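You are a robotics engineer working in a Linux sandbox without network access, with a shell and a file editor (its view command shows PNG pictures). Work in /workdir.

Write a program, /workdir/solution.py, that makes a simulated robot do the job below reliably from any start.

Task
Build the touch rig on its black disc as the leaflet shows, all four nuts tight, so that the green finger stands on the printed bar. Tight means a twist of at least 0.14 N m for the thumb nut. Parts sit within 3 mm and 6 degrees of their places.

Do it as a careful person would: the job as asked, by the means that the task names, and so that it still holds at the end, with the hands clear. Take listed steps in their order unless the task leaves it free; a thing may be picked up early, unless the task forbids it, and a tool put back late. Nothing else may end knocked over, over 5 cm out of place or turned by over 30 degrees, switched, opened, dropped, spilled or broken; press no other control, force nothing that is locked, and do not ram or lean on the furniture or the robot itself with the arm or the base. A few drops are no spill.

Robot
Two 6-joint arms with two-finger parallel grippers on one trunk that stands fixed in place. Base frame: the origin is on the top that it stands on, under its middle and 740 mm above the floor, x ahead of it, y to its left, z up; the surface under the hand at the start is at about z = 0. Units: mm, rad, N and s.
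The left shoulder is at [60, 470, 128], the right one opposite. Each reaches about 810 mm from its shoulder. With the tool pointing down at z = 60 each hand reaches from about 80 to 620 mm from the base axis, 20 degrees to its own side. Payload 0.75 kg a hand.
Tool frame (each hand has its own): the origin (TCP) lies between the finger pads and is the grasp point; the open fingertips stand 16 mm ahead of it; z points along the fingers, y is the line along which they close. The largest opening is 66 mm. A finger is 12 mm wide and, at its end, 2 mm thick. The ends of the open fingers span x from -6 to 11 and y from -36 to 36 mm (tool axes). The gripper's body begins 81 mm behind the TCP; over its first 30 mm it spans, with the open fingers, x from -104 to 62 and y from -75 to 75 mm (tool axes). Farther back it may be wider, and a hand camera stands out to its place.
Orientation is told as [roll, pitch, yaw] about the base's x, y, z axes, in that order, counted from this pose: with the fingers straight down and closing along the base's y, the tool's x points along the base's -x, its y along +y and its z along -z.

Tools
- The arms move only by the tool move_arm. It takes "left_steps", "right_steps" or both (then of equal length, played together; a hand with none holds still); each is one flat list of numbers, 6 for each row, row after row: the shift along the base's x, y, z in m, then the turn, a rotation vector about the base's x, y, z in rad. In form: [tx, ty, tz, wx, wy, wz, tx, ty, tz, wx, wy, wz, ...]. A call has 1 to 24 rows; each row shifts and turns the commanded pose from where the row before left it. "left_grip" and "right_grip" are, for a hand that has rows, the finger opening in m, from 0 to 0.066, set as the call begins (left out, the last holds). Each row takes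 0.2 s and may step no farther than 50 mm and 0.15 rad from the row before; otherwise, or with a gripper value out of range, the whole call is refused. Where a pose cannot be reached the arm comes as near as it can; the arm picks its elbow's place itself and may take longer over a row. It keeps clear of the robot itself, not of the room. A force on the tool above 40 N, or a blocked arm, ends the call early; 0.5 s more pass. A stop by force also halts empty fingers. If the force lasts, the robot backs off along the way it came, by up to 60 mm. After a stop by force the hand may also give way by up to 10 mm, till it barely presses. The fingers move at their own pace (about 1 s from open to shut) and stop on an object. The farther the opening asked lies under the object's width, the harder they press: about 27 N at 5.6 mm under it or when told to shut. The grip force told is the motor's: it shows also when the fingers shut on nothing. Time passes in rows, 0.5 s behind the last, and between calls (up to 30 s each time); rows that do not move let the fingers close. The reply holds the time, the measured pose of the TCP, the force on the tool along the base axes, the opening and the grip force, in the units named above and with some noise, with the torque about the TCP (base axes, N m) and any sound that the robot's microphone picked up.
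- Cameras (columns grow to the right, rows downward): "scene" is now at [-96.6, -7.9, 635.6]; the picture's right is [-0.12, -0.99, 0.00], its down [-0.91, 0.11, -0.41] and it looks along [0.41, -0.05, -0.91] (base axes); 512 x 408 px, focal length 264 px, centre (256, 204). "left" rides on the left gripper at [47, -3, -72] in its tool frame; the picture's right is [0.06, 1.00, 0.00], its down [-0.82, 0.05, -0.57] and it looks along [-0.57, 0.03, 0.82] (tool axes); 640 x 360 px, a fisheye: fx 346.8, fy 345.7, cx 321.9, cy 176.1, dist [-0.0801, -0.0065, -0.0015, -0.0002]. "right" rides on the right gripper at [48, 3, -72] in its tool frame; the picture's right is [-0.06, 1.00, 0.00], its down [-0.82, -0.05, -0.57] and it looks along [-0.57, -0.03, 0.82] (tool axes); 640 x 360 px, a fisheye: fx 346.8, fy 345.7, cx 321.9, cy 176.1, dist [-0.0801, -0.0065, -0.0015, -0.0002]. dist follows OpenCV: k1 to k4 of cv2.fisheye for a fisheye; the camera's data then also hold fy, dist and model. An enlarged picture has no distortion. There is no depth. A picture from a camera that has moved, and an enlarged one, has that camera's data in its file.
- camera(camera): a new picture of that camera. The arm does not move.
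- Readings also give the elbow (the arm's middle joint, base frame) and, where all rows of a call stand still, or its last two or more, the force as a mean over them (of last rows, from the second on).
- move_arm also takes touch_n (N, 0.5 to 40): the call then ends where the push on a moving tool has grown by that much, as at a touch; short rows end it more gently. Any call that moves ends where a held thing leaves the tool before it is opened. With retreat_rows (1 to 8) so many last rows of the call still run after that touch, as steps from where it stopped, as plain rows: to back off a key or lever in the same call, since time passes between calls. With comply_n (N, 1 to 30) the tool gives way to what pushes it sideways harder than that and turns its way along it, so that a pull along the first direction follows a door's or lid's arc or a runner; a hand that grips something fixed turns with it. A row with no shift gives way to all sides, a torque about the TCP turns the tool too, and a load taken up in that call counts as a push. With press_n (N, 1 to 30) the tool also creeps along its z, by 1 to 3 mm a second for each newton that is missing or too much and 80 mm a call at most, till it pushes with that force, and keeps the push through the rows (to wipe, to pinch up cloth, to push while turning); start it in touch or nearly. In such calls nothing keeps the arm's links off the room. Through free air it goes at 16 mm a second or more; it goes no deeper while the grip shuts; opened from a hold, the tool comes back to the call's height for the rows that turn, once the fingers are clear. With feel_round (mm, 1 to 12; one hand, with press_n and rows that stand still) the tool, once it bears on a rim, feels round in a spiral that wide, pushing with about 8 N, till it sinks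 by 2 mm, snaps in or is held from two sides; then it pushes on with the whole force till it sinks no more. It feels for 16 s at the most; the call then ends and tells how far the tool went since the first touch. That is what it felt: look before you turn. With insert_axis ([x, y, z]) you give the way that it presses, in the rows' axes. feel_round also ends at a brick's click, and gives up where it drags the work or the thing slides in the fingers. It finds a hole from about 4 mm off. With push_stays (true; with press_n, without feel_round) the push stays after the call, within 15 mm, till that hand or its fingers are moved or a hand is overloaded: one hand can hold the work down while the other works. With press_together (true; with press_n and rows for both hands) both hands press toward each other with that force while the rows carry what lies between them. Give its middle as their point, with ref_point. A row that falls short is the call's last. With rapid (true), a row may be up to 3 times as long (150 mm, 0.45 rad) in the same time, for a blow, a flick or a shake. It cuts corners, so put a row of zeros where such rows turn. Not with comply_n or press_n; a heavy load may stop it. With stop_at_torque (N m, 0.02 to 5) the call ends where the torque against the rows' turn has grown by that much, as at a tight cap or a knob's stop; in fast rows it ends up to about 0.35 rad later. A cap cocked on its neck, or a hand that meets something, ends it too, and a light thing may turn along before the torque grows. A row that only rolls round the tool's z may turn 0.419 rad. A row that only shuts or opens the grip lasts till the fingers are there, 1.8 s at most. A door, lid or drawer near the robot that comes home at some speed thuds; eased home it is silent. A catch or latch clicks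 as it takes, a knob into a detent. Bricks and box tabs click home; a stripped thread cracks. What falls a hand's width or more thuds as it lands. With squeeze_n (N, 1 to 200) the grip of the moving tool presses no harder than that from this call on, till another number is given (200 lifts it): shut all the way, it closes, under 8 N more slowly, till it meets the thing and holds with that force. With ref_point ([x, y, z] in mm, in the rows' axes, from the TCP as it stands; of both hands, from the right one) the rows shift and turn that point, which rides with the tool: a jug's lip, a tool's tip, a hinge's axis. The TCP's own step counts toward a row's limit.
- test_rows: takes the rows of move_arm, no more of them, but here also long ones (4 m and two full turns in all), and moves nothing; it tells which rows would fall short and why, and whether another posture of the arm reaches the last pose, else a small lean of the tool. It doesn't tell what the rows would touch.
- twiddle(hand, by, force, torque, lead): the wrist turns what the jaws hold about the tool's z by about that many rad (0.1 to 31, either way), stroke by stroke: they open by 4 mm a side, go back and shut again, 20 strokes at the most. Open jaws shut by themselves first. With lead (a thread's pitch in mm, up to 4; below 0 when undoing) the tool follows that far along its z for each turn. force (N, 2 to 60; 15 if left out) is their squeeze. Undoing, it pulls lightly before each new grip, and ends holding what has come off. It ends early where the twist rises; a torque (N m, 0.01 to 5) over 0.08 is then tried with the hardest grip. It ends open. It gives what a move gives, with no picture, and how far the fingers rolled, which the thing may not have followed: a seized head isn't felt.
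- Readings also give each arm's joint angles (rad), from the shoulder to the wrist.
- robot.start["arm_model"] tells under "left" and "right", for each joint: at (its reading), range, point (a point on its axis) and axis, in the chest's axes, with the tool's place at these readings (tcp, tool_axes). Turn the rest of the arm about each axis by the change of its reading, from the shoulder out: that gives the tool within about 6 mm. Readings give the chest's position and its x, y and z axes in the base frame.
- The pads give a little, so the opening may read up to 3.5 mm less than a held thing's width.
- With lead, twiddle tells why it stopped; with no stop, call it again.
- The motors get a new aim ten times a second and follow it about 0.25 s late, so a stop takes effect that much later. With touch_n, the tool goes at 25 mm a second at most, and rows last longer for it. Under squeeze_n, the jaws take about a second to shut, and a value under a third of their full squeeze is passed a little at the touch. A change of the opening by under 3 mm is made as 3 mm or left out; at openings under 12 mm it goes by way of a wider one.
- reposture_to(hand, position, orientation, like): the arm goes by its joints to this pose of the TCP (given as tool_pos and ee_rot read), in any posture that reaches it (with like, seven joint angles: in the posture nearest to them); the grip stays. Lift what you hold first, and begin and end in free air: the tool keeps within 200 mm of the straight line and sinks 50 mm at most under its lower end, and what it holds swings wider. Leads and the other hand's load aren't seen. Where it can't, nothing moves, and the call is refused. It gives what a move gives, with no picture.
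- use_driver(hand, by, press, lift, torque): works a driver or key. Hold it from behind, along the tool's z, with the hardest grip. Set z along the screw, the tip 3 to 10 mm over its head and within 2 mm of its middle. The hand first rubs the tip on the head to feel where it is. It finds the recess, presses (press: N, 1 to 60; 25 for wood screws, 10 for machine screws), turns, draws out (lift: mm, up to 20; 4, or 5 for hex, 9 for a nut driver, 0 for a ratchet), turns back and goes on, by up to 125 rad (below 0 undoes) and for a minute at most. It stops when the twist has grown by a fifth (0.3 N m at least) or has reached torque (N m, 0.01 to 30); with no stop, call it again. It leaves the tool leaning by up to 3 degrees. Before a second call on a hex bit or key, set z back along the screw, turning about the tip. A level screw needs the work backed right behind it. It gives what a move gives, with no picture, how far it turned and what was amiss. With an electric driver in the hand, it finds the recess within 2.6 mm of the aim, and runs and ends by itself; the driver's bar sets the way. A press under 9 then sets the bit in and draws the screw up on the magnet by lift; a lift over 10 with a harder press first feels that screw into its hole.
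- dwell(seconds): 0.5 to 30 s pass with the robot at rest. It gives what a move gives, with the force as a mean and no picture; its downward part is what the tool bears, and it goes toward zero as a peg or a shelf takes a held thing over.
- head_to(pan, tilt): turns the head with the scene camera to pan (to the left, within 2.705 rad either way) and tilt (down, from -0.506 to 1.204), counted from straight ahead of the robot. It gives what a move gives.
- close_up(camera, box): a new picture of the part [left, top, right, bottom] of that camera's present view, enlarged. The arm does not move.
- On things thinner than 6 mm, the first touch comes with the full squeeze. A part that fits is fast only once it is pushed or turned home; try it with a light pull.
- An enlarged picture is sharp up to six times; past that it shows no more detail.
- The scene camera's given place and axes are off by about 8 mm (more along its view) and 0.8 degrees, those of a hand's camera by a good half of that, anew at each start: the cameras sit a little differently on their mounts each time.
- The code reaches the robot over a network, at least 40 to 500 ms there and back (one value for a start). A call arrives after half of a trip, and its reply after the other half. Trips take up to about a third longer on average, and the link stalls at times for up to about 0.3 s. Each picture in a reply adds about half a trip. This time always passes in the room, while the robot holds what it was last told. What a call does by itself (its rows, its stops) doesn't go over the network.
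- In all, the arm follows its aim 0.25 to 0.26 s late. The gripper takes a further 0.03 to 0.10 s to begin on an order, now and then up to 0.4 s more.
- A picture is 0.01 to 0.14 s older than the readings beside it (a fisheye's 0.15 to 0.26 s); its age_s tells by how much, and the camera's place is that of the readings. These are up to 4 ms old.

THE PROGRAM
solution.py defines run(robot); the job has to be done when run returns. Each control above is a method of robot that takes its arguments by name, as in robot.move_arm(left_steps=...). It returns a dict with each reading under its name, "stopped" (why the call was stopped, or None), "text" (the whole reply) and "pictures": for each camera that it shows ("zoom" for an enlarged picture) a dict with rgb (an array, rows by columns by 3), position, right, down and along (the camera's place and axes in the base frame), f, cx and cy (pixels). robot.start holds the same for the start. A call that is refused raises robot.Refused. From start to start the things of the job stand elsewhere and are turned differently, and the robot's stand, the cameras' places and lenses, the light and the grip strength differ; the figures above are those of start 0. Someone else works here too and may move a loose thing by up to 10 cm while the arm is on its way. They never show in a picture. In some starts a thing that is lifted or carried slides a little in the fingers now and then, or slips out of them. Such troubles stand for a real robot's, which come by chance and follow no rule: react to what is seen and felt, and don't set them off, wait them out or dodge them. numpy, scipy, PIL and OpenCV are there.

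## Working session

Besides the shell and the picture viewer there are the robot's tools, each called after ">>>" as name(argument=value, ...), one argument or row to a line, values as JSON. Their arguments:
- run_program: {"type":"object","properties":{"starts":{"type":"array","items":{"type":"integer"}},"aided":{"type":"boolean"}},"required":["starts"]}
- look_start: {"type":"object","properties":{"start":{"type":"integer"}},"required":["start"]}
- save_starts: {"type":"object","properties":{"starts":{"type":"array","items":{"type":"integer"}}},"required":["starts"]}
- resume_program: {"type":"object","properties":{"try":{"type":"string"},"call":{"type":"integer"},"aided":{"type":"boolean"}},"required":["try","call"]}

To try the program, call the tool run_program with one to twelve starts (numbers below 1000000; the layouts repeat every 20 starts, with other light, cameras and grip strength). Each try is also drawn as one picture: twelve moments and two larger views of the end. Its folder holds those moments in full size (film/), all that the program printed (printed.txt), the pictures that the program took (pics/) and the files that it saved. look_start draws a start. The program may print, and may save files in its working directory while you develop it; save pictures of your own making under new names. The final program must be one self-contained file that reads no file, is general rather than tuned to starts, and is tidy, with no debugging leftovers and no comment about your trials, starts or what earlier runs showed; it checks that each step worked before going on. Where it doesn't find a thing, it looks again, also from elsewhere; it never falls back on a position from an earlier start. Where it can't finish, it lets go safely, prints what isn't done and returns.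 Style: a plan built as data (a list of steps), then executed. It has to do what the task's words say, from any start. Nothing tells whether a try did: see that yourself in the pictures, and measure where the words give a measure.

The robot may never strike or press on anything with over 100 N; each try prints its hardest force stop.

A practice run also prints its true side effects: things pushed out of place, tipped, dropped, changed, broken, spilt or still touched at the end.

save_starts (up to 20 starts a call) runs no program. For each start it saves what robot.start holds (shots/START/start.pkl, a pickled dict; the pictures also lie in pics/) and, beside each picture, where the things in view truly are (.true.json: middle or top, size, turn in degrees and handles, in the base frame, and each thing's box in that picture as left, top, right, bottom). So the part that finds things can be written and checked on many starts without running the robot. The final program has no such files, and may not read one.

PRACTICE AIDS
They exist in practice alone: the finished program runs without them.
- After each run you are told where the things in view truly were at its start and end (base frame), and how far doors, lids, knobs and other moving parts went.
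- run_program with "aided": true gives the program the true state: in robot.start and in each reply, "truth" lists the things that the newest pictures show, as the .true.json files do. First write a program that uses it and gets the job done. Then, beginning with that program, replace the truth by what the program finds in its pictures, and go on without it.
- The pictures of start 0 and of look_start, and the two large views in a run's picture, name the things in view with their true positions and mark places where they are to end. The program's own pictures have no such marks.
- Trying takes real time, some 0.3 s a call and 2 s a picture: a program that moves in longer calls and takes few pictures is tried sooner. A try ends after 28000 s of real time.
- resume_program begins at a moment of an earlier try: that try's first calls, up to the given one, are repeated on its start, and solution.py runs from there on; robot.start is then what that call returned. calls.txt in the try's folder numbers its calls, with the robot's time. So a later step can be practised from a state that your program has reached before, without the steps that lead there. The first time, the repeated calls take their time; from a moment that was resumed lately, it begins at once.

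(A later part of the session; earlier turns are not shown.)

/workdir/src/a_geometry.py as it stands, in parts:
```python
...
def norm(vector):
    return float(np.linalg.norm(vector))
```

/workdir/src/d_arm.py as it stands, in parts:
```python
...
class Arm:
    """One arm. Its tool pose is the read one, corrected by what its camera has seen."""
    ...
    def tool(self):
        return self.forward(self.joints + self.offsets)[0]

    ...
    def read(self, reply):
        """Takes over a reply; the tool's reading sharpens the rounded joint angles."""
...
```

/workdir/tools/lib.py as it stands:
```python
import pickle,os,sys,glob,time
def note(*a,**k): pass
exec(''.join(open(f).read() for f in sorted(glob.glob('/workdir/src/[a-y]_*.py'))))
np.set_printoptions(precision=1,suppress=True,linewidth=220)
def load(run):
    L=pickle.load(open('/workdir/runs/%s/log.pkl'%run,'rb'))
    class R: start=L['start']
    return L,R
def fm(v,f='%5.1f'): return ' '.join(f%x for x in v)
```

```bash
cd /workdir && cat > tools/tw.py <<'EOF'
exec(open('/workdir/tools/lib.py').read())
L,R=load(sys.argv[1]); h=sys.argv[2]; a=Arm(R,h); lo,hi=int(sys.argv[3]),int(sys.argv[4]); P=None
for c in L['calls']:
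    if c[0]!='move_arm': continue
    w0=a.wound; q0=a.joints; a.read(c[3]); rows=np.reshape(c[2].get(h+'_steps',[]),(-1,6))
    if lo<=c[1]<=hi and len(rows):
        if P is None: P=a.tool[:3,3]; Q=a.joints
        cmd=rows.sum(0)[3:]@a.tool[:3,2]
        T=c[3].get('truth') or []
        nut=min((t for t in T if 'nut' in t['name']),key=lambda t:norm(np.array(t['centre'][:2])-a.tool[:2,3]),default=None)
        d=[t for t in T if 'disc' in t['name']]
        print(c[1],'%5.2f %5.2f'%(cmd,a.wound),'tq %5.2f'%a.twist,'w',a.opening,'p',fm(a.tool[:3,3]-P,'%4.1f'),'q',fm((a.joints-Q)[:5]*1e3,'%3.0f'),'F',fm(a.force,'%3.0f'),nut and int(nut['yaw']),d and fm(d[0]['centre'][:2],'%d'),(c[3]['stopped'] or '')[:10])
EOF
python3 tools/tw.py 028_start4 right 406 432; sed -n '/STEP 11/,/TROUBLE/p' runs/028_start8/notes.txt | grep -E "stroke|nut up|spindle" | cut -c1-150 | tail -14;  sed -n '/STEP 9/,/STEP 10/p' runs/028_start7/notes.txt | grep -E "stroke|nut up|spindle" | cut -c1-190 | tail -12
```

```text
407  0.00 -2.72 tq  0.01 w 17.6 p  0.0  0.0  0.0 q   0   0   0   0   0 F   0  -2   0 None 163 -26 
408  0.40 -2.32 tq  0.02 w 17.6 p -0.1  0.1 -0.1 q   0   0   0  -0  -1 F   3   7   0 None 163 -26 
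409  0.40 -1.93 tq  0.13 w 17.6 p -0.1  0.4  0.0 q  -0   0  -0   1  -1 F  -1  -4  -2 None 163 -26 
410  0.15 -1.78 tq  0.09 w 17.6 p -0.1  0.5  0.1 q  -0   0  -0   1  -1 F  -0  -2  -1 None 163 -26 
411  0.40 -1.38 tq  0.20 w 18.4 p  1.1  0.1 -0.1 q  -2   1  -1  -2  -1 F   0  -2  -0 None 163 -26 
412  0.15 -1.23 tq  0.16 w 18.7 p  2.1 -0.7 -0.2 q  -4   1  -1  -4   2 F   4   8   2 None 163 -26 
413  0.15 -1.08 tq  0.15 w 17.6 p  3.0 -2.5 -0.0 q  -6  -0   1  -5   7 F   2   1  -0 None 163 -26 
414  0.15 -0.93 tq  0.17 w 17.3 p  3.4 -3.9  0.0 q  -7  -2   3  -7  10 F   4   2   4 None 163 -26 
415  0.15 -0.78 tq  0.15 w 16.6 p  3.8 -5.2 -0.1 q  -9  -2   3  -6  15 F   3  -6   1 None 163 -26 
416  0.15 -0.66 tq  0.49 w 16.6 p  3.3 -5.9 -0.2 q  -9  -3   6  -6  16 F   2  -5   4 None 163 -26 
417  0.15 -0.48 tq  0.19 w 14.8 p  2.3 -5.3 -0.2 q  -8  -3   6  -2  14 F   1  -7   3 None 163 -24 
418  0.15 -0.33 tq  0.16 w 13.0 p  1.9 -5.3 -0.1 q  -6  -4   7  -4  13 F   0  -6   3 None 163 -22 
419  0.15 -0.17 tq  0.05 w 11.2 p  1.2 -5.3 -0.2 q  -4  -4   7  -4  14 F  -2  -9   6 None 164 -22 
420  0.40  0.22 tq  0.09 w 5.8 p -1.6 -4.6 -0.0 q  -1  -5   7   3  14 F  -1  -5   5 None 164 -20 
421  0.40  0.58 tq -0.01 w 0.0 p -5.9 -2.7  0.1 q   7  -5   7  11  12 F  -2  -4  -0 None 164 -20 stopped in
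422  0.40  0.98 tq -0.03 w 0.0 p -7.0 -2.7  0.1 q  12  -5   7   5  12 F  -1  -3  -1 None 164 -20 
423  0.40  1.40 tq -0.02 w 0.0 p -7.8 -3.0  0.0 q  18  -4   7  -4  15 F  -2  -5  -1 None 164 -20 
424  0.40  1.80 tq  0.05 w 0.0 p -6.3 -3.7  0.8 q  17  -5   5 -11  20 F  -2  -8  -2 None 164 -20 
425  0.40  2.20 tq  0.03 w 0.0 p -5.7 -4.1  3.4 q  17  -5  -5 -16  38 F  -2  -6   1 None 164 -20 
426  0.40  2.60 tq  0.09 w 0.0 p -5.8 -3.3  3.6 q  17   1 -15 -14  48 F  -2 -10   1 None 164 -20 
427  0.40  2.99 tq  0.01 w 0.0 p -8.4 -3.5  3.7 q  19   6 -23  -4  64 F  -2  -6   3 None 164 -20 
428  0.00  3.00 tq -0.04 w 10.1 p -13.7 -3.3  4.1 q  27   5 -24   7  72 F  -4  -2   0 None 164 -20 
429 -2.85  0.13 tq  0.02 w 27.7 p -4.2 -3.0  3.2 q   1 -11   6  16  15 F  -1  -6   0 None 166 -15 
430 -2.83 -2.68 tq -0.28 w 25.6 p 12.5 -9.0  4.7 q -26   7 -29 -21  72 F   8 -15   1 None 161 -13 
432  0.00 -2.68 tq -0.02 w 27.7 p  9.9 -3.0  4.5 q -15  15 -40 -22  63 F  -1  -4  -0 None 158 -7 stopped in
567 976s spindle error=[-0.52 -0.10] dq=[0.00 -0.00 2.00 1.00 -0.00]
568 976s nut up=2.62 miss=[-0.32 0.45 0.64] tilt=[-0.28 -0.05]
570 982s stroke twists=[0.07] w=17.70 miss=[-0.33 0.35 0.05]
573 988s spindle error=[-0.16 1.22] dq=[1.00 0.00 -0.00 0.00 4.0]
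574 988s nut up=1.74 miss=[-0.18 0.67 0.45] tilt=[-0.40 -0.11]
576 993s stroke twists=[0.05] w=17.70 miss=[-0.64 0.30 -0.33]
579 999s spindle error=[-0.71 0.54] dq=[0.00 -0.00 -0.00 1.00 2.00]
580 999s nut up=0.83 miss=[-0.18 0.28 0.47] tilt=[-0.42 -0.14]
584 1008s stroke twists=[0.08 0.22 0.32] w=18.00 miss=[0.04 -0.46 0.10]
587 1013s spindle error=[0.38 -0.42] dq=[0.00 -0.00 -0.00 -1.00 -1.00]
588 1013s nut up=0.09 miss=[0.55 0.00 0.73] tilt=[-0.47 -0.07]
607 1043s stroke twists=[0.20 0.10 0.20 0.25 0.09 0.16 0.16 0.22 0.10 -0.03 0.00 0.03 -0.01 0.02 0.07 0.04 0.01 0.02] w=0.00 miss=[4.4 11.2 5.7]
610 1048s spindle error=[4.5 21.2] dq=[34.0 12.0 -26.0 -14.0 60.0]
611 1048s nut up=0.26 miss=[-24.8 14.7 5.8] tilt=[-4.3 -1.29]
559 699s nut up=0.45 miss=[-0.40 0.70 0.97] tilt=[0.76 -0.26]
568 712s stroke twists=[0.07 0.08 0.00 0.02 0.04 0.09 0.10 0.13] w=17.60 miss=[0.43 0.29 0.43]
571 717s spindle error=[2.35 -0.63] dq=[2.00 0.00 -2.00 -5.0 -2.00]
572 717s nut up=-0.28 miss=[-0.27 -0.12 1.53] tilt=[1.00 -0.18]
594 744s stroke twists=[0.03 0.22 0.18 -0.04 0.33 0.11 0.17 0.61 0.12 0.22 0.01 0.04 0.02 -0.01 -0.07 0.04 0.13 0.12 0.12 0.16 0.16 0.17] w=0.00 miss=[-3.2 -13.4 5.3]
597 750s spindle error=[-22.9 -2.74] dq=[-2.00 4.0 -14.0 37.0 40.0]
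598 750s nut up=-0.38 miss=[21.1 -7.4 6.2] tilt=[2.65 -0.78]
624 782s stroke twists=[-0.03 0.08 0.08 0.17 0.10 0.09 0.22 0.18 0.05 0.04 0.12 0.08 0.08 0.18 0.05 0.17 0.06 0.05] w=0.00 miss=[-10.9 -2.49 0.52]
627 788s spindle error=[4.1 -4.6] dq=[-1.00 2.00 -2.00 -14.0 4.0]
628 788s nut up=1.31 miss=[5.7 0.88 -0.48] tilt=[-0.59 -1.97]
643 808s stroke twists=[-0.54 0.01 0.02 0.09 0.07 -0.05 0.11 0.11 0.07 0.12 0.16 0.17 0.24] w=0.00 miss=[4.2 -14.4 2.19]
645 809s nut up=-0.20 miss=[-6.9 -26.5 3.6] tilt=[5.1 0.00]
```

```bash
cd /workdir && ls && wc -l src/*.py && cat src/a_geometry.py src/b_models.py
```

```text
dims.json
pics
runs
shots
solution.py
src
start0
tools
views.pkl
views2.pkl
   76 src/a_geometry.py
   79 src/b_models.py
  263 src/c_vision.py
  233 src/d_arm.py
  203 src/e_bench.py
  455 src/f_steps.py
   94 src/z_dev.py
 1403 total
"""Builds the touch rig on its disc, part by part, as the leaflet shows.

Every thing is a small model of boxes and cylinders whose edges are fitted to the
pictures. Lengths are in mm, angles in rad, poses are 4 x 4 matrices.
"""
import itertools
from collections import namedtuple

import cv2
import numpy as np
from scipy.optimize import lsq_linear
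from scipy.spatial.transform import Rotation

# ---------------------------------------------------------------- poses

DEG = np.pi / 180


def turn(vector):
    return cv2.Rodrigues(np.array(vector, float))[0]


def turn_vector(matrix):
    return Rotation.from_matrix(matrix[:3, :3]).as_rotvec()


def frame(axes=np.eye(3), place=(0, 0, 0)):
    u, _, vt = np.linalg.svd(axes)
    pose = np.eye(4)
    pose[:3, :3], pose[:3, 3] = u @ vt, place
    return pose


def at(x=0.0, y=0.0, z=0.0, yaw=0.0):
    return frame(turn([0, 0, yaw]), (x, y, z))


def raised(pose, height):
    return at(z=height) @ pose


def inv(pose):
    return np.linalg.inv(pose)


def moved(pose, points):
    return np.asarray(points, float) @ pose[:3, :3].T + pose[:3, 3]


def about(pivot, change):
    """The motion that turns by change[3:] about the pivot and shifts by change[:3]."""
    axes = turn(change[3:])
    return frame(axes, pivot - axes @ pivot + change[:3])


def gap(goal, pose):
    """The shift and the turn that lead from the pose to the goal."""
    return np.r_[goal[:3, 3] - pose[:3, 3], turn_vector(goal[:3, :3] @ pose[:3, :3].T)]


def yaw_of(pose):
    return np.arctan2(-pose[0, 1], pose[1, 1])


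def tilt_of(pose):
    return np.arccos(np.clip(pose[2, 2], -1, 1))


def wrapped(angle, period=2 * np.pi):
    return (angle + period / 2) % period - period / 2


def norm(vector):
    return float(np.linalg.norm(vector))


# ---------------------------------------------------------------- the kit

SOLID = ('box', 'rod')


def box(half_x, half_y, foot, top, x=0, y=0):
    return ('box', x, y, foot, top, half_x, half_y)


def rod(radius, foot, top, x=0, y=0):
    return ('rod', x, y, foot, top, radius, radius)


def square(half, z, x=0, y=0):
    return ('square', x, y, z, z, half, half)


def ring(radius, z, x=0, y=0):
    return ('ring', x, y, z, z, radius, radius)


BAR_TOP = 80.5
STUDS = [(18, -40), (-18, -40), (18, 40), (-18, 40)]
PIN_HOLES = [(20, 52), (-20, -52), (-20, 52), (20, -52)]
PEG_ROWS = (-97, -51, -5, 41)
PIN_ROWS = (50, 12, -26, -64)
RINGS = np.array([[25.215 * i, 25.215 * j, 10] for i in range(-3, 4) for j in range(-3, 4)
                  if np.hypot(i, j) < 3.4])
RAILS = [box(24, 2.5, 7, 15, 0, y) for y in (-28, 28)]

BASES = {
    'disc': [rod(99.4, 0, 10), box(15, 15, 10, 34.8, 66), square(7.25, 34.8, 66)]
    + [rod(3, 23.6, 43.7, *stud) for stud in STUDS] + [ring(2, 45.3, *stud) for stud in STUDS],
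    'tray A': [box(110, 100, 0, 7, -56.4, -28.3), box(11.2, 11.2, 7, 17.8, 0, -96)] + RAILS,
    'tray B': [box(109.7, 109.6, 0, 7, 58, -38), box(11.4, 11.4, 7, 30.6, 144, -122),
               box(11.2, 11.2, 7, 32.8, 90, -110), square(7.35, 32.8, 90, -110)]
    + [box(6.9, 6.9, 7, 23.4, 146, y) for y in PIN_ROWS] + RAILS,
}
SHAPES = {
    'spacer': [rod(7.35, 0, 12), ring(3.55, 12)],
    'lower plate': [box(29, 60, 0, 6), square(6.8, 6)] + [ring(3.5, 6, *stud) for stud in STUDS],
    'thumb nut': [rod(9.86, 0, 13), ring(3.2, 13)],
    'load cell': [box(6.5, 6.5, 0, 10), rod(13, 10, 27.7), box(5, 5, 27.7, 32.5), square(3.8, 33.5)],
    'upper plate': [box(29, 60, 0, 6), square(5.2, 6)] + [ring(2.9, 6, *hole) for hole in PIN_HOLES],
    'printed bar': [box(29, 60, 0, 10), box(6, 39.8, 10, 28.4)]
    + [ring(2.8, 10, *hole) for hole in PIN_HOLES],
    'locating pin': [rod(2.5, 0, 15.5), rod(5.9, 15.5, 26.7)],
    'collared post': [box(7, 7, 0, 117.5), square(5.5, 119), box(12, 12, 87, 93)],
    'finger arm': [box(46, 12.5, 0, 19.7), square(7.2, 19.7, 33), ring(7.35, 19.7, -33)],
    'test finger': [rod(6.85, 7, 54), rod(9.95, 54, 64.5)],
}
HOMES = {
    'spacer': ('tray A', [at(-124, y, 7) for y in PEG_ROWS]),
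    'lower plate': ('tray A', [at(0, 0, 15)]),
    'thumb nut': ('tray A', [at(-74, y, 7) for y in PEG_ROWS]),
    'load cell': ('tray A', [at(0, -96, 8)]),
    'upper plate': ('tray B', [at(0, 0, 15)]),
    'printed bar': ('tray B', [at(80, 0, 7)]),
    'locating pin': ('tray B', [at(146, y, 8.5) for y in PIN_ROWS]),
    'collared post': ('tray B', [at(144, -122, 7)]),
    'finger arm': ('tray B', [at(8, -110, 7)]),
    'test finger': ('tray B', [at(90, -110, 7)]),
}

Kind = namedtuple('Kind', 'width tips yaws period lift depth wobble')
ANY = (0, 30, 60, 90)
KINDS = {
    'spacer': Kind(15, 3, ANY, 0, 10, 35, 0),
    'lower plate': Kind(58, -4.5, (90,), 180, 8, 23, 0),
    'thumb nut': Kind(20, 3, ANY, 0, 10, 11.5, 0),
    'load cell': Kind(26, 16, ANY, 90, 11, 10, 0),
    'upper plate': Kind(58, -4.5, (90,), 180, 8, 5.5, 0),
    'printed bar': Kind(12, 15, (90,), 180, 4, 0, 0),
    'locating pin': Kind(12, 18.5, ANY, 0, 16, 15.5, 0.01),
    'collared post': Kind(14, 100, (0, 90), 90, 25, 25, 0.02),
    'finger arm': Kind(25, 5, (0,), 360, 4, 26, 0),
    'test finger': Kind(20, 55, (90, 60), 0, 27, 39.5, 0.03),
}
```

```bash
cd /workdir && cat src/c_vision.py src/d_arm.py
```

```text
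# ---------------------------------------------------------------- seeing

CORNERS = np.array([[1, 1, 0], [-1, 1, 0], [-1, -1, 0], [1, -1, 0]], float)
UP = np.array([0.0, 0.0, 1.0])


def line_points(a, b, step):
    length = norm(b - a)
    margin = min(0.3, 2.0 / length)
    share = np.linspace(margin, 1 - margin, max(1, int(length / step)))[:, None]
    return a + share * (b - a), np.tile((b - a) / length, (len(share), 1))


def circle_points(centre, radius, step):
    angle = np.linspace(0, 2 * np.pi, max(10, int(2 * np.pi * radius / step)), endpoint=False)
    cos, sin = np.cos(angle), np.sin(angle)
    return centre + radius * np.c_[cos, sin, 0 * cos], np.c_[-sin, cos, 0 * cos]


def edge_points(piece, eye, step):
    """Points on the edges of one piece of a model, and the edges' directions there."""
    kind, x, y, foot, top, half_x, half_y = piece
    step = step * max(1.0, np.sqrt(max(half_x, half_y) / 10))
    middle = np.array([x, y, 0.0])
    levels = (top, foot) if kind in SOLID else (top,)
    if kind in ('rod', 'ring'):
        edges = [circle_points(middle + z * UP, half_x, step) for z in levels]
        away = np.hypot(*(eye - middle)[:2])
        sides = []
        if away > half_x:
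            bearing = np.arctan2(eye[1] - y, eye[0] - x) + np.arccos(half_x / away) * np.array([1, -1])
            sides = middle + half_x * np.c_[np.cos(bearing), np.sin(bearing), [0, 0]]
    else:
        sides = middle + CORNERS * [half_x, half_y, 0]
        edges = [line_points(sides[i - 1] + z * UP, sides[i] + z * UP, step)
                 for z in levels for i in range(4)]
    if kind in SOLID:
        edges += [line_points(side + foot * UP, side + top * UP, step) for side in sides]
    return np.vstack([e[0] for e in edges]), np.vstack([e[1] for e in edges])


def hidden_by(model, points, eye, margin):
    """Which points the model's solids, grown by the margin, hide from the eye."""
    hidden = np.zeros(len(points), bool)
    ray = eye - points + 1e-9
    for kind, x, y, foot, top, half_x, half_y in model:
        if kind not in SOLID:
            continue
        start = points - [x, y, (foot + top) / 2]
        half = np.array([half_x, half_y, (top - foot) / 2]) + margin
        a, b = (-half - start) / ray, (half - start) / ray
        enter, leave = np.minimum(a, b).max(1), np.maximum(a, b).min(1)
        if kind == 'rod':
            speed = (ray[:, :2] ** 2).sum(1)
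            nearest = -(start[:, :2] * ray[:, :2]).sum(1) / speed
            chord = nearest ** 2 - ((start[:, :2] ** 2).sum(1) - half[0] ** 2) / speed
            chord = np.sqrt(np.maximum(chord, 0))
            enter, leave = np.maximum(enter, nearest - chord), np.minimum(leave, nearest + chord)
        hidden |= np.maximum(enter, 0) < np.minimum(leave, 1)
    return hidden


class View:
    """One undistorted picture, with the pose of its camera."""

    def __init__(self, picture):
        self.rgb = picture['rgb']
        self.f, self.centre = picture['f'], np.array([picture['cx'], picture['cy']])
        self.pose = frame(np.array([picture[k] for k in ('right', 'down', 'along')]).T,
                          picture['position'])
        self.size = np.array(self.rgb.shape[1::-1])
        self.blocked = np.zeros(self.rgb.shape[:2], np.uint8)
        self.mount, self.opening = np.eye(4), 0.0
        smooth = cv2.GaussianBlur(self.rgb.astype(np.float32), (0, 0), 0.9)
        level = np.sqrt(cv2.GaussianBlur(smooth.mean(2), (0, 0), 6) + 10)[..., None]
        self.grey = smooth.mean(2)
        self.slope = [cv2.Sobel(smooth, -1, *order) / (8 * level) for order in ((1, 0), (0, 1))]
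        self.grain = max(0.025, float(np.median(np.linalg.norm(self.slope[0][::3, ::3], axis=2))))
        self.maps = {}

    def project(self, points):
        local = moved(inv(self.pose), points)
        return local[..., :2] / np.maximum(local[..., 2:], 1) * self.f + self.centre

    def on_level(self, pixels, z):
        ray = np.c_[(np.atleast_2d(pixels) - self.centre) / self.f, np.ones(np.size(pixels) // 2)]
        ray = ray @ self.pose[:3, :3].T
        return self.pose[:3, 3] + ray * ((z - self.pose[2, 3]) / ray[:, 2:])

    def shows(self, points, border=3):
        pixel = self.project(points)
        inside = ((pixel >= border) & (pixel < self.size - border)).all(-1)
        column, row = np.clip(pixel, 0, self.size - 1).astype(int).T
        between_fingers = np.abs(moved(self.mount @ inv(self.pose), points)[:, 1]) < self.opening / 2 + 1
        return inside & (between_fingers | (self.blocked[row, column] == 0))

    def sample(self, image, pixel):
        pixel = pixel.astype(np.float32)
        return cv2.remap(image, pixel[..., 0], pixel[..., 1], cv2.INTER_LINEAR)

    def normals(self, points, directions):
        along = self.project(points + 0.1 * directions) - self.project(points)
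        return along[:, ::-1] * [-1, 1] / (np.linalg.norm(along, axis=1, keepdims=True) + 1e-9)

    def outline(self, bodies, others=(), pixels=7, border=3):
        """The visible edge points of bodies, each a (model, pose), with others in the way."""
        eye = self.pose[:3, 3]
        points, directions = [np.zeros((0, 3))], [np.zeros((0, 3))]
        for model, pose in bodies:
            local_eye = moved(inv(pose), eye)
            for piece in model:
                distance = norm(local_eye - [piece[1], piece[2], piece[4]])
                p, d = edge_points(piece, local_eye, pixels * distance / self.f)
                points.append(moved(pose, p))
                directions.append(d @ pose[:3, :3].T)
        points, directions = np.vstack(points), np.vstack(directions)
        sight = (points - eye) / np.linalg.norm(points - eye, axis=1, keepdims=True)
        keep = self.shows(points, border) & (np.abs((sight * directions).sum(1)) < 0.985)
        points, directions = points[keep], directions[keep]
        for group, margin in ((bodies, -0.05), (others, 1.0)):
            for model, pose in group:
                back = inv(pose)
                keep = ~hidden_by(model, moved(back, points), moved(back, eye), margin)
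                points, directions = points[keep], directions[keep]
        return points, directions

    def edge_maps(self, reach):
        """For eight directions, how surely an edge of that direction lies near each pixel."""
        reach = max(1, int(round(reach)))
        if reach not in self.maps:
            gx, gy = self.slope
            xx, xy, yy = ((a * b).sum(2) for a, b in ((gx, gx), (gx, gy), (gy, gy)))
            power = np.hypot(xx - yy, 2 * xy) + 1e-9
            sure = power / (power + (10 * self.grain) ** 2)
            spot = cv2.getStructuringElement(cv2.MORPH_ELLIPSE, (2 * (reach // 2) + 1,) * 2)
            maps = []
            for angle in np.arange(8) * np.pi / 4:
                agree = np.maximum(((xx - yy) * np.cos(angle) + 2 * xy * np.sin(angle)) / power, 0)
                found = (sure * agree ** 2).astype(np.float32)
                maps.append(cv2.GaussianBlur(cv2.dilate(found, spot), (0, 0), 0.4 * reach + 0.3))
            self.maps[reach] = np.pad(np.array(maps), ((0, 0), (1, 1), (1, 1)))
        return self.maps[reach]

    def search(self, outline, pivot, shifts, yaws=(0.0,), slack=1.5, count=1):
        """The motions, of those tried, that lay the outline best on the picture's edges."""
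        points, directions = outline
        if len(points) < 8:
            return [np.eye(4)]
        maps = self.edge_maps(slack * self.f / norm(points.mean(0) - self.pose[:3, 3]))
        local_shifts = (shifts @ self.pose[:3, :3]).astype(np.float32)
        scores = np.zeros((len(yaws), len(shifts)), np.float32)
        for row, yaw in zip(scores, yaws):
            spin = about(pivot, np.r_[0, 0, 0, 0, 0, yaw])
            spun = moved(spin, points)
            normal = self.normals(spun, directions @ spin[:3, :3].T)
            layers = np.round(np.arctan2(normal[:, 1], normal[:, 0]) * 8 / np.pi).astype(int) % 8
            for point, layer in zip(moved(inv(self.pose), spun).astype(np.float32), layers):
                local = point + local_shifts
                pixel = local[:, :2] * (self.f / np.maximum(local[:, 2:], 1)) + (self.centre + 1.5)
                column, line = np.clip(pixel, 0, self.size + 1).astype(int).T
                row += maps[layer, line, column]
        motions = []
        for _ in range(count):
            i, j = np.unravel_index(scores.argmax(), scores.shape)
            motions.append(about(pivot, np.r_[shifts[j], 0, 0, yaws[i]]))
            scores[:, np.linalg.norm((shifts - shifts[j])[:, :2], axis=1) < 4 * slack] = -1
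        return motions

    def edges_near(self, pixel, normal, reach):
        """Offsets along each normal of the five strongest edges, and how sure each is."""
        offsets = np.arange(-reach - 1, reach + 2)
        along = normal[:, ::-1] * [1, -1]
        across = 0
        for side in (-2, 0, 2):
            grid = (pixel + side * along)[:, None] + offsets[None, :, None] * normal[:, None]
            across = across + sum(self.sample(self.slope[k], grid) * normal[:, k, None, None]
                                  for k in (0, 1)) / 3
        power = np.linalg.norm(across, axis=2) / self.grain
        before, here, after = power[:, :-2], power[:, 1:-1], power[:, 2:]
        peaks = np.where((here > before) & (here >= after) & (here > 2.5), here, 0)
        place = offsets[1:-1] + 0.5 * (before - after) / np.minimum(before - 2 * here + after, -1e-6)
        best = np.argsort(-peaks, axis=1)[:, :5]
        peaks = np.take_along_axis(peaks, best, 1)
        return np.where(peaks > 0, np.take_along_axis(place, best, 1), 1e3), peaks / (peaks + 8)

    def rates(self, points, pivot):
        """How the pixels of points change with a shift and a turn about the pivot."""
        here = self.project(points)
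        moves = [np.broadcast_to(axis, points.shape) for axis in np.eye(3)]
        moves += [np.cross(axis, points - pivot) for axis in np.eye(3)]
        return np.stack([(self.project(points + 1e-4 * m) - here) / 1e-4 for m in moves], -1)

    def support(self, outline, within=1.5):
        """The share of an outline that lies on edges of the picture."""
        points, directions = outline
        if len(points) < 6:
            return 0.0
        place, sure = self.edges_near(self.project(points), self.normals(points, directions), 4)
        return float(np.minimum(1, 2.5 * (sure * (np.abs(place) < within)).max(1)).mean())

    def fit(self, outline, pivot, spread, reach=8, start=np.zeros(6), marks=None):
        """The motion that lays an outline on the nearest edges, and its covariance.

        The outline has already been moved by start from where it was expected with the
        given spread. Marks are points with their known pixels.
        """
        points, directions = outline
        prior = np.diag(1 / np.asarray(spread, float) ** 2)
        if len(points) < 6:
            return np.eye(4), np.linalg.inv(prior)
        pixel, normal = self.project(points), self.normals(points, directions)
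        place, sure = self.edges_near(pixel, normal, reach)
        change = np.zeros(6)
        for scale in np.r_[np.geomspace(reach / 2, 0.6, 8), 0.6, 0.6]:
            motion = about(pivot, change)
            now = moved(motion, points)
            miss = place - ((self.project(now) - pixel) * normal).sum(1)[:, None]
            liking = sure ** 2 / (1 + (miss / (1.5 * scale)) ** 2) ** 2
            pick = np.arange(len(now)), liking.argmax(1)
            rate = np.einsum('nk,nkj->nj', normal, self.rates(now, pivot + change[:3]))
            miss, weight = miss[pick], liking[pick] / (2 * scale) ** 2
            if marks is not None and len(marks[0]):
                now = moved(motion, marks[0])
                off = marks[1] - self.project(now)
                trust = 4 / scale ** 2 / (1 + (off ** 2).sum(1) / (1.5 * scale) ** 2) ** 2
                rate = np.vstack([rate, self.rates(now, pivot + change[:3]).reshape(-1, 6)])
                miss, weight = np.r_[miss, off.ravel()], np.r_[weight, trust.repeat(2)]
            stiffness = (rate.T * weight) @ rate + prior
            change += np.linalg.solve(stiffness, rate.T @ (weight * miss) - prior @ (start + change))
        return about(pivot, change), np.linalg.inv(stiffness)

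    def ring_marks(self, disc, others, reach):
        """The disc's printed rings that are seen within reach of where they are expected."""
        rings = moved(disc, RINGS)
        keep = self.shows(rings, 8)
        for model, pose in others:
            back = inv(pose)
            keep &= ~hidden_by(model, moved(back, rings + 3 * UP), moved(back, self.pose[:3, 3]), 2.5)
        cell, half = 0.25, 11
        radius = np.hypot(*np.mgrid[-half:half + 1, -half:half + 1]) * cell
        pattern = (1.5 * np.exp(-((radius - 1.8) / 0.35) ** 2) - (radius < 1.45)).astype(np.float32)
        span = int(reach / cell) + half + 1
        grid = np.mgrid[-span:span + 1, -span:span + 1].transpose(1, 2, 0) * cell @ disc[:3, :2].T
        points, pixels = [], []
        for ring in rings[keep]:
            match = cv2.matchTemplate(self.sample(self.grey, self.project(ring + grid)), pattern,
                                      cv2.TM_CCOEFF_NORMED)
            i, j = np.unravel_index(match.argmax(), match.shape)
            if match[i, j] > 0.6 and 0 < min(i, j) and max(i, j) < len(match) - 1:
                fine = [0.5 * (a - c) / (a - 2 * b + c)
                        for a, b, c in (match[i - 1:i + 2, j], match[i, j - 1:j + 2])]
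                points.append(ring)
                pixels.append(self.project(ring + disc[:3, :2] @ (np.add((i, j), fine) + half - span) * cell))
        return np.reshape(points, (-1, 3)), np.reshape(pixels, (-1, 2))


def lattice(step, *reaches):
    """All shifts within the reaches along x, y and z."""
    steps = np.broadcast_to(step, 3)
    return np.array(list(itertools.product(
        *(np.arange(-int(r / s), int(r / s) + 1) * s for r, s in zip(reaches, steps)))), float)


# ---------------------------------------------------------------- the arms

DOWN = np.diag([-1.0, 1.0, -1.0, 1.0])
JOINTS = [0, 1, 3, 4, 5, 6]
PLAY = np.array([2, 16, 7, 2, 2.5, 1.5]) * 1e-3
TIPS = 16.0
FINGER_EDGE = np.array([(-20, 4.8, -31), (-2, 0, 16), (8, 0, 16), (8, 1.6, 16), (10, 6, 6), (15, 18, -21)])
FINGER_HULL = np.vstack([FINGER_EDGE, [(22, 40, -55), (-30, 7, -55), (0, 60, -55)]])


class Trouble(Exception):
    """Something did not go as planned."""


class Arm:
    """One arm. Its tool pose is the read one, corrected by what its camera has seen."""

    def __init__(self, robot, side):
        self.robot, self.side = robot, side
        model = robot.start['arm_model'][side]
        chest = frame(np.array(robot.start['chest axes']).T, robot.start['chest position'])
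        self.zero = np.array(model['at'])[JOINTS]
        self.points = moved(chest, model['point'])[JOINTS]
        self.axes = np.array([chest[:3, :3] @ a / norm(a) for a in np.array(model['axis'])[JOINTS]])
        self.zero_tool = chest @ frame(np.array(model['tool_axes']).T, model['tcp'])
        self.handed = np.sign(self.axes[5] @ self.zero_tool[:3, 2])
        self.offsets = np.zeros(6)
        self.held = None
        self.read(robot.start)
        self.aim = self.joints
        self.spindle = self.tool[:3, 2]
        self.mount = inv(self.tool) @ View(robot.start['pictures'][side]).pose
        self.seen_from = self.tool

    def forward(self, joints):
        """The tool's pose at these joint angles, and how it changes with each."""
        motion, axes, points = np.eye(4), [], []
        for axis, point, angle in zip(self.axes, self.points, joints - self.zero):
            axes.append(motion[:3, :3] @ axis)
            points.append(moved(motion, point))
            motion = motion @ about(point, np.r_[0, 0, 0, axis * angle])
        pose = motion @ self.zero_tool
        return pose, np.hstack([np.cross(axes, pose[:3, 3] - points), axes]).T

    def backward(self, pose, joints):
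        """The read joint angles, near the given ones, that bring the tool to a pose."""
        for _ in range(20):
            here, rates = self.forward(joints + self.offsets)
            change = np.linalg.lstsq(rates, gap(pose, here), rcond=None)[0]
            joints = joints + change / max(1, np.abs(change).max() / 0.3)
            if np.abs(change).max() < 1e-4:
                break
        return joints

    @property
    def tool(self):
        return self.forward(self.joints + self.offsets)[0]

    @property
    def wound(self):
        """How far the last joint is turned clockwise, as seen from above."""
        return self.handed * self.joints[5]

    def read(self, reply):
        """Takes over a reply; the tool's reading sharpens the rounded joint angles."""
        joints = np.array(reply[f'{self.side}_joint angles'])[JOINTS]
        told = frame(Rotation.from_euler('xyz', reply[f'{self.side}_ee_rot']).as_matrix(),
                     reply[f'{self.side}_tool_pos']) @ DOWN
        pose, rates = self.forward(joints)
        weight = np.repeat([0.006, 0.5], 3)
        self.joints = joints + np.linalg.lstsq(np.vstack([rates * weight[:, None], np.eye(6)]),
                                               np.r_[gap(told, pose) * weight, np.zeros(6)], rcond=None)[0]
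        self.opening = reply[f'{self.side}_gripper_width']
        self.force = np.array(reply[f'{self.side}_force'])
        self.twist = reply[f'{self.side}_ft_torque'][2]
        return reply

    def rows_through(self, poses, pace):
        """Rows along straight lines through the poses, with the joints' play taken up."""
        here, joints, play = self.tool, self.joints, self.aim - self.joints
        command, rows = self.forward(self.aim)[0], []
        for pose in poses:
            way = gap(pose, here)
            length = norm(way[:3])
            count = int(max(length / pace, np.sqrt(0.8 * length), norm(way[3:]) / 0.07)) + 1
            if length > 2.5:
                play = np.clip(play, -PLAY, PLAY)
            for share in np.sin(np.arange(1, count + 1) / count * np.pi / 2) ** 2:
                after = self.backward(about(here[:3, 3], share * way) @ here, joints)
                taken = np.minimum(np.abs(after - joints) / 0.003, 1)
                play = play + (np.sign(after - joints) * PLAY - play) * taken
                joints, before, command = after, command, self.forward(after + play)[0]
                rows.append(gap(command, before) / np.repeat([1000, 1], 3))
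            here = pose
        return rows, joints, play

    def play_rows(self, rows, opening=None, **options):
        options[f'{self.side}_steps'] = np.ravel(rows).astype(float).tolist()
        if opening is not None:
            options[f'{self.side}_grip'] = min(opening, 66) / 1000
        reply = self.read(self.robot.move_arm(**options))
        for row in np.reshape(rows, (-1, 6)):
            self.spindle = turn(row[3:]) @ self.spindle
        if reply['stopped']:
            self.aim, self.spindle = self.joints, self.forward(self.joints)[0][:3, 2]
        return reply

    def move(self, *poses, pace=22, opening=None, pressing=False):
        before = self.joints
        rows, joints, play = self.rows_through(poses, pace)
        for first in range(0, len(rows), 24):
            reply = self.play_rows(rows[first:first + 24], opening)
            if reply['stopped'] or any('out of reach' in key for key in reply):
                self.aim = self.joints
                raise Trouble(f"the {self.side} arm stopped: {reply['stopped'] or 'out of reach'}")
        lead = joints + play - self.joints
        if not pressing:
            lead = np.where(np.abs(self.joints - before) > 0.003, play, np.clip(lead, -PLAY - 0.008, PLAY + 0.008))
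        self.aim = self.joints + lead

    def lift(self, height, goal=None):
        """Raises the hand, and again where friction has kept it low."""
        goal = raised(self.tool if goal is None else goal, height)
        for _ in range(4):
            self.move(goal, pace=7)
            if goal[2, 3] - self.tool[2, 3] < 5:
                break

    def reaches(self, *poses):
        joints, here, rows = self.joints, self.forward(self.aim)[0], []
        for pose in poses:
            joints = self.backward(pose, joints)
            here, before = self.forward(joints)[0], here
            rows.append(gap(here, before) / np.repeat([1000, 1], 3))
        reply = self.robot.test_rows(**{f'{self.side}_steps': np.ravel(rows).tolist()})
        return not any('fall short' in key for key in reply)

    def nudge(self, goal, point, gain=1.0, pressing=False):
        """A short move of a point of the tool, if possible without turning shoulder or elbow back."""
        tool, rates = self.forward(self.joints + self.offsets)
        rates[:3] += np.cross(rates[3:].T, tool[:3, :3] @ point).T
        way = gap(goal @ at(*point), tool @ at(*point)) * [gain, gain, 1, gain, gain, gain]
        lead = (self.aim - self.joints) / PLAY
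        low, high = np.full(6, -1.0), np.full(6, 1.0)
        for joint in (1, 2):
            low[joint], high[joint] = -1e-6 - (lead[joint] < -0.5), 1e-6 + (lead[joint] > 0.5)
        weight = np.array([1, 1, 0.3, 25, 25, 25])
        change = lsq_linear(rates * weight[:, None], way * weight, (low, high), method='bvls').x
        left = way - rates @ change
        if norm(left[3:]) > 0.8 * DEG or abs(left[2]) > 1.5:
            change = np.linalg.lstsq(rates, way, rcond=None)[0]
        self.move(self.forward(self.joints + self.offsets + change)[0], pace=6, pressing=pressing)

    def miss(self, goal, point):
        return moved(self.tool, point) - moved(goal, point)

    def sink(self, goal, point, across, above=1.2, askew=1.2 * DEG):
        """Brings a point of the tool down to where the goal puts it, and tells how far off it is."""
        for _ in range(6):
            miss, turned = self.miss(goal, point), gap(goal, self.tool)[3:]
            true = norm(miss[:2]) < across and norm(turned[:2]) < 1.2 * DEG and abs(turned[2]) < askew
            if miss[2] < (above if true else -1):
                break
            rest = min(miss[2], 0) if miss[2] < 5 else 0.2 * miss[2]
            self.nudge(raised(goal, rest), point, 0.7 if norm(miss[:2]) < 1.5 else 0.9)
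            across *= 1.08
        return norm(self.miss(goal, point)[:2])

    def press(self, depth):
        """Commands the tool straight down, on top of the lead that it has."""
        step = np.r_[0, 0, -depth, 0, 0, 0]
        self.aim = self.aim + np.linalg.lstsq(self.forward(self.aim)[1], step, rcond=None)[0]
        self.play_rows(step / 1000)

    def relax(self):
        """Takes the joints' lead back, so that the arm does not creep on."""
        way = gap(self.forward(self.joints)[0], self.forward(self.aim)[0])
        self.aim = self.joints
        self.play_rows(way / np.repeat([1000, 1], 3))

    def roll(self, angle, step=0.4, still=0, **options):
        """Turns the last joint alone, clockwise as seen from above."""
        count = int(abs(angle) / step) + 1
        self.aim = self.aim + self.handed * angle * np.eye(6)[5]
        return self.play_rows([np.r_[0, 0, 0, self.spindle * angle / count]] * count + [np.zeros(6)] * still, **options)

    def true_spindle(self, angle):
        """Rolls in free air and learns from the wrist's wobble how the commanded tool axis lies."""
        before = self.joints
        self.roll(angle)
        follows = np.linalg.pinv(self.forward(self.joints)[1])[:, 3:5]
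        tilt = np.linalg.solve(follows[3:5], (self.joints - before)[3:5])
        swing = turn(self.spindle * angle)[:2, :2]
        error = swing @ np.linalg.solve(swing - np.eye(2), np.cross([*tilt, 0], self.spindle)[:2])
        self.spindle = self.spindle + [*error, 0]
        self.spindle /= norm(self.spindle)
        self.aim = self.joints + np.clip(self.aim + follows @ tilt - self.joints, -PLAY, PLAY)
        note('spindle', error=error * 1000, dq=np.round((self.joints - before)[:5] * 1000))

    def grip(self, opening, squeeze=200):
        self.play_rows(np.zeros(6), opening, squeeze_n=squeeze)

    def finger_points(self, shape):
        return [(shape + [0, self.opening / 2, 0]) * [1, side, 1] for side in (1, -1)]

    def picture(self, box):
        """A picture of the hand's camera, with the fingers blocked out."""
        view = View(self.robot.close_up(camera=self.side, box=box)['pictures']['zoom'])
        view.pose = self.mount
        for points in self.finger_points(FINGER_HULL):
            cv2.fillConvexPoly(view.blocked, cv2.convexHull(view.project(points).astype(np.int32)), 1)
        view.blocked = cv2.dilate(view.blocked, np.ones((9, 9), np.uint8))
        view.pose, view.mount, view.opening = self.tool @ self.mount, self.mount, self.opening
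        return view

    def find_fingers(self, box):
        """Learns how the camera sits on the hand from where it sees the fingers."""
        view = View(self.robot.close_up(camera=self.side, box=box)['pictures']['zoom'])
        view.pose = self.mount
        edges = [line_points(a, b, 1.0) for points in self.finger_points(FINGER_EDGE)
                 for a, b in zip(points, points[1:])]
        outline = np.vstack([e[0] for e in edges]), np.vstack([e[1] for e in edges])
        shifts = lattice((1, 1, 1.5), 13, 13, 24) @ self.mount[:3, :3].T
        view.pose = inv(view.search(outline, TIPS * UP, shifts, slack=0.8)[0]) @ view.pose
        for reach in (10, 4):
            view.pose = inv(view.fit(outline, TIPS * UP, [5, 5, 5, 1e-3, 1e-3, 3e-3], reach)[0]) @ view.pose
        found = view.support(outline, 2.5) > 0.5
        if found:
            self.mount = view.pose
        note('fingers', view, outline, support=view.support(outline, 2.5), mount=view.pose[:3, 3])
        return found
```

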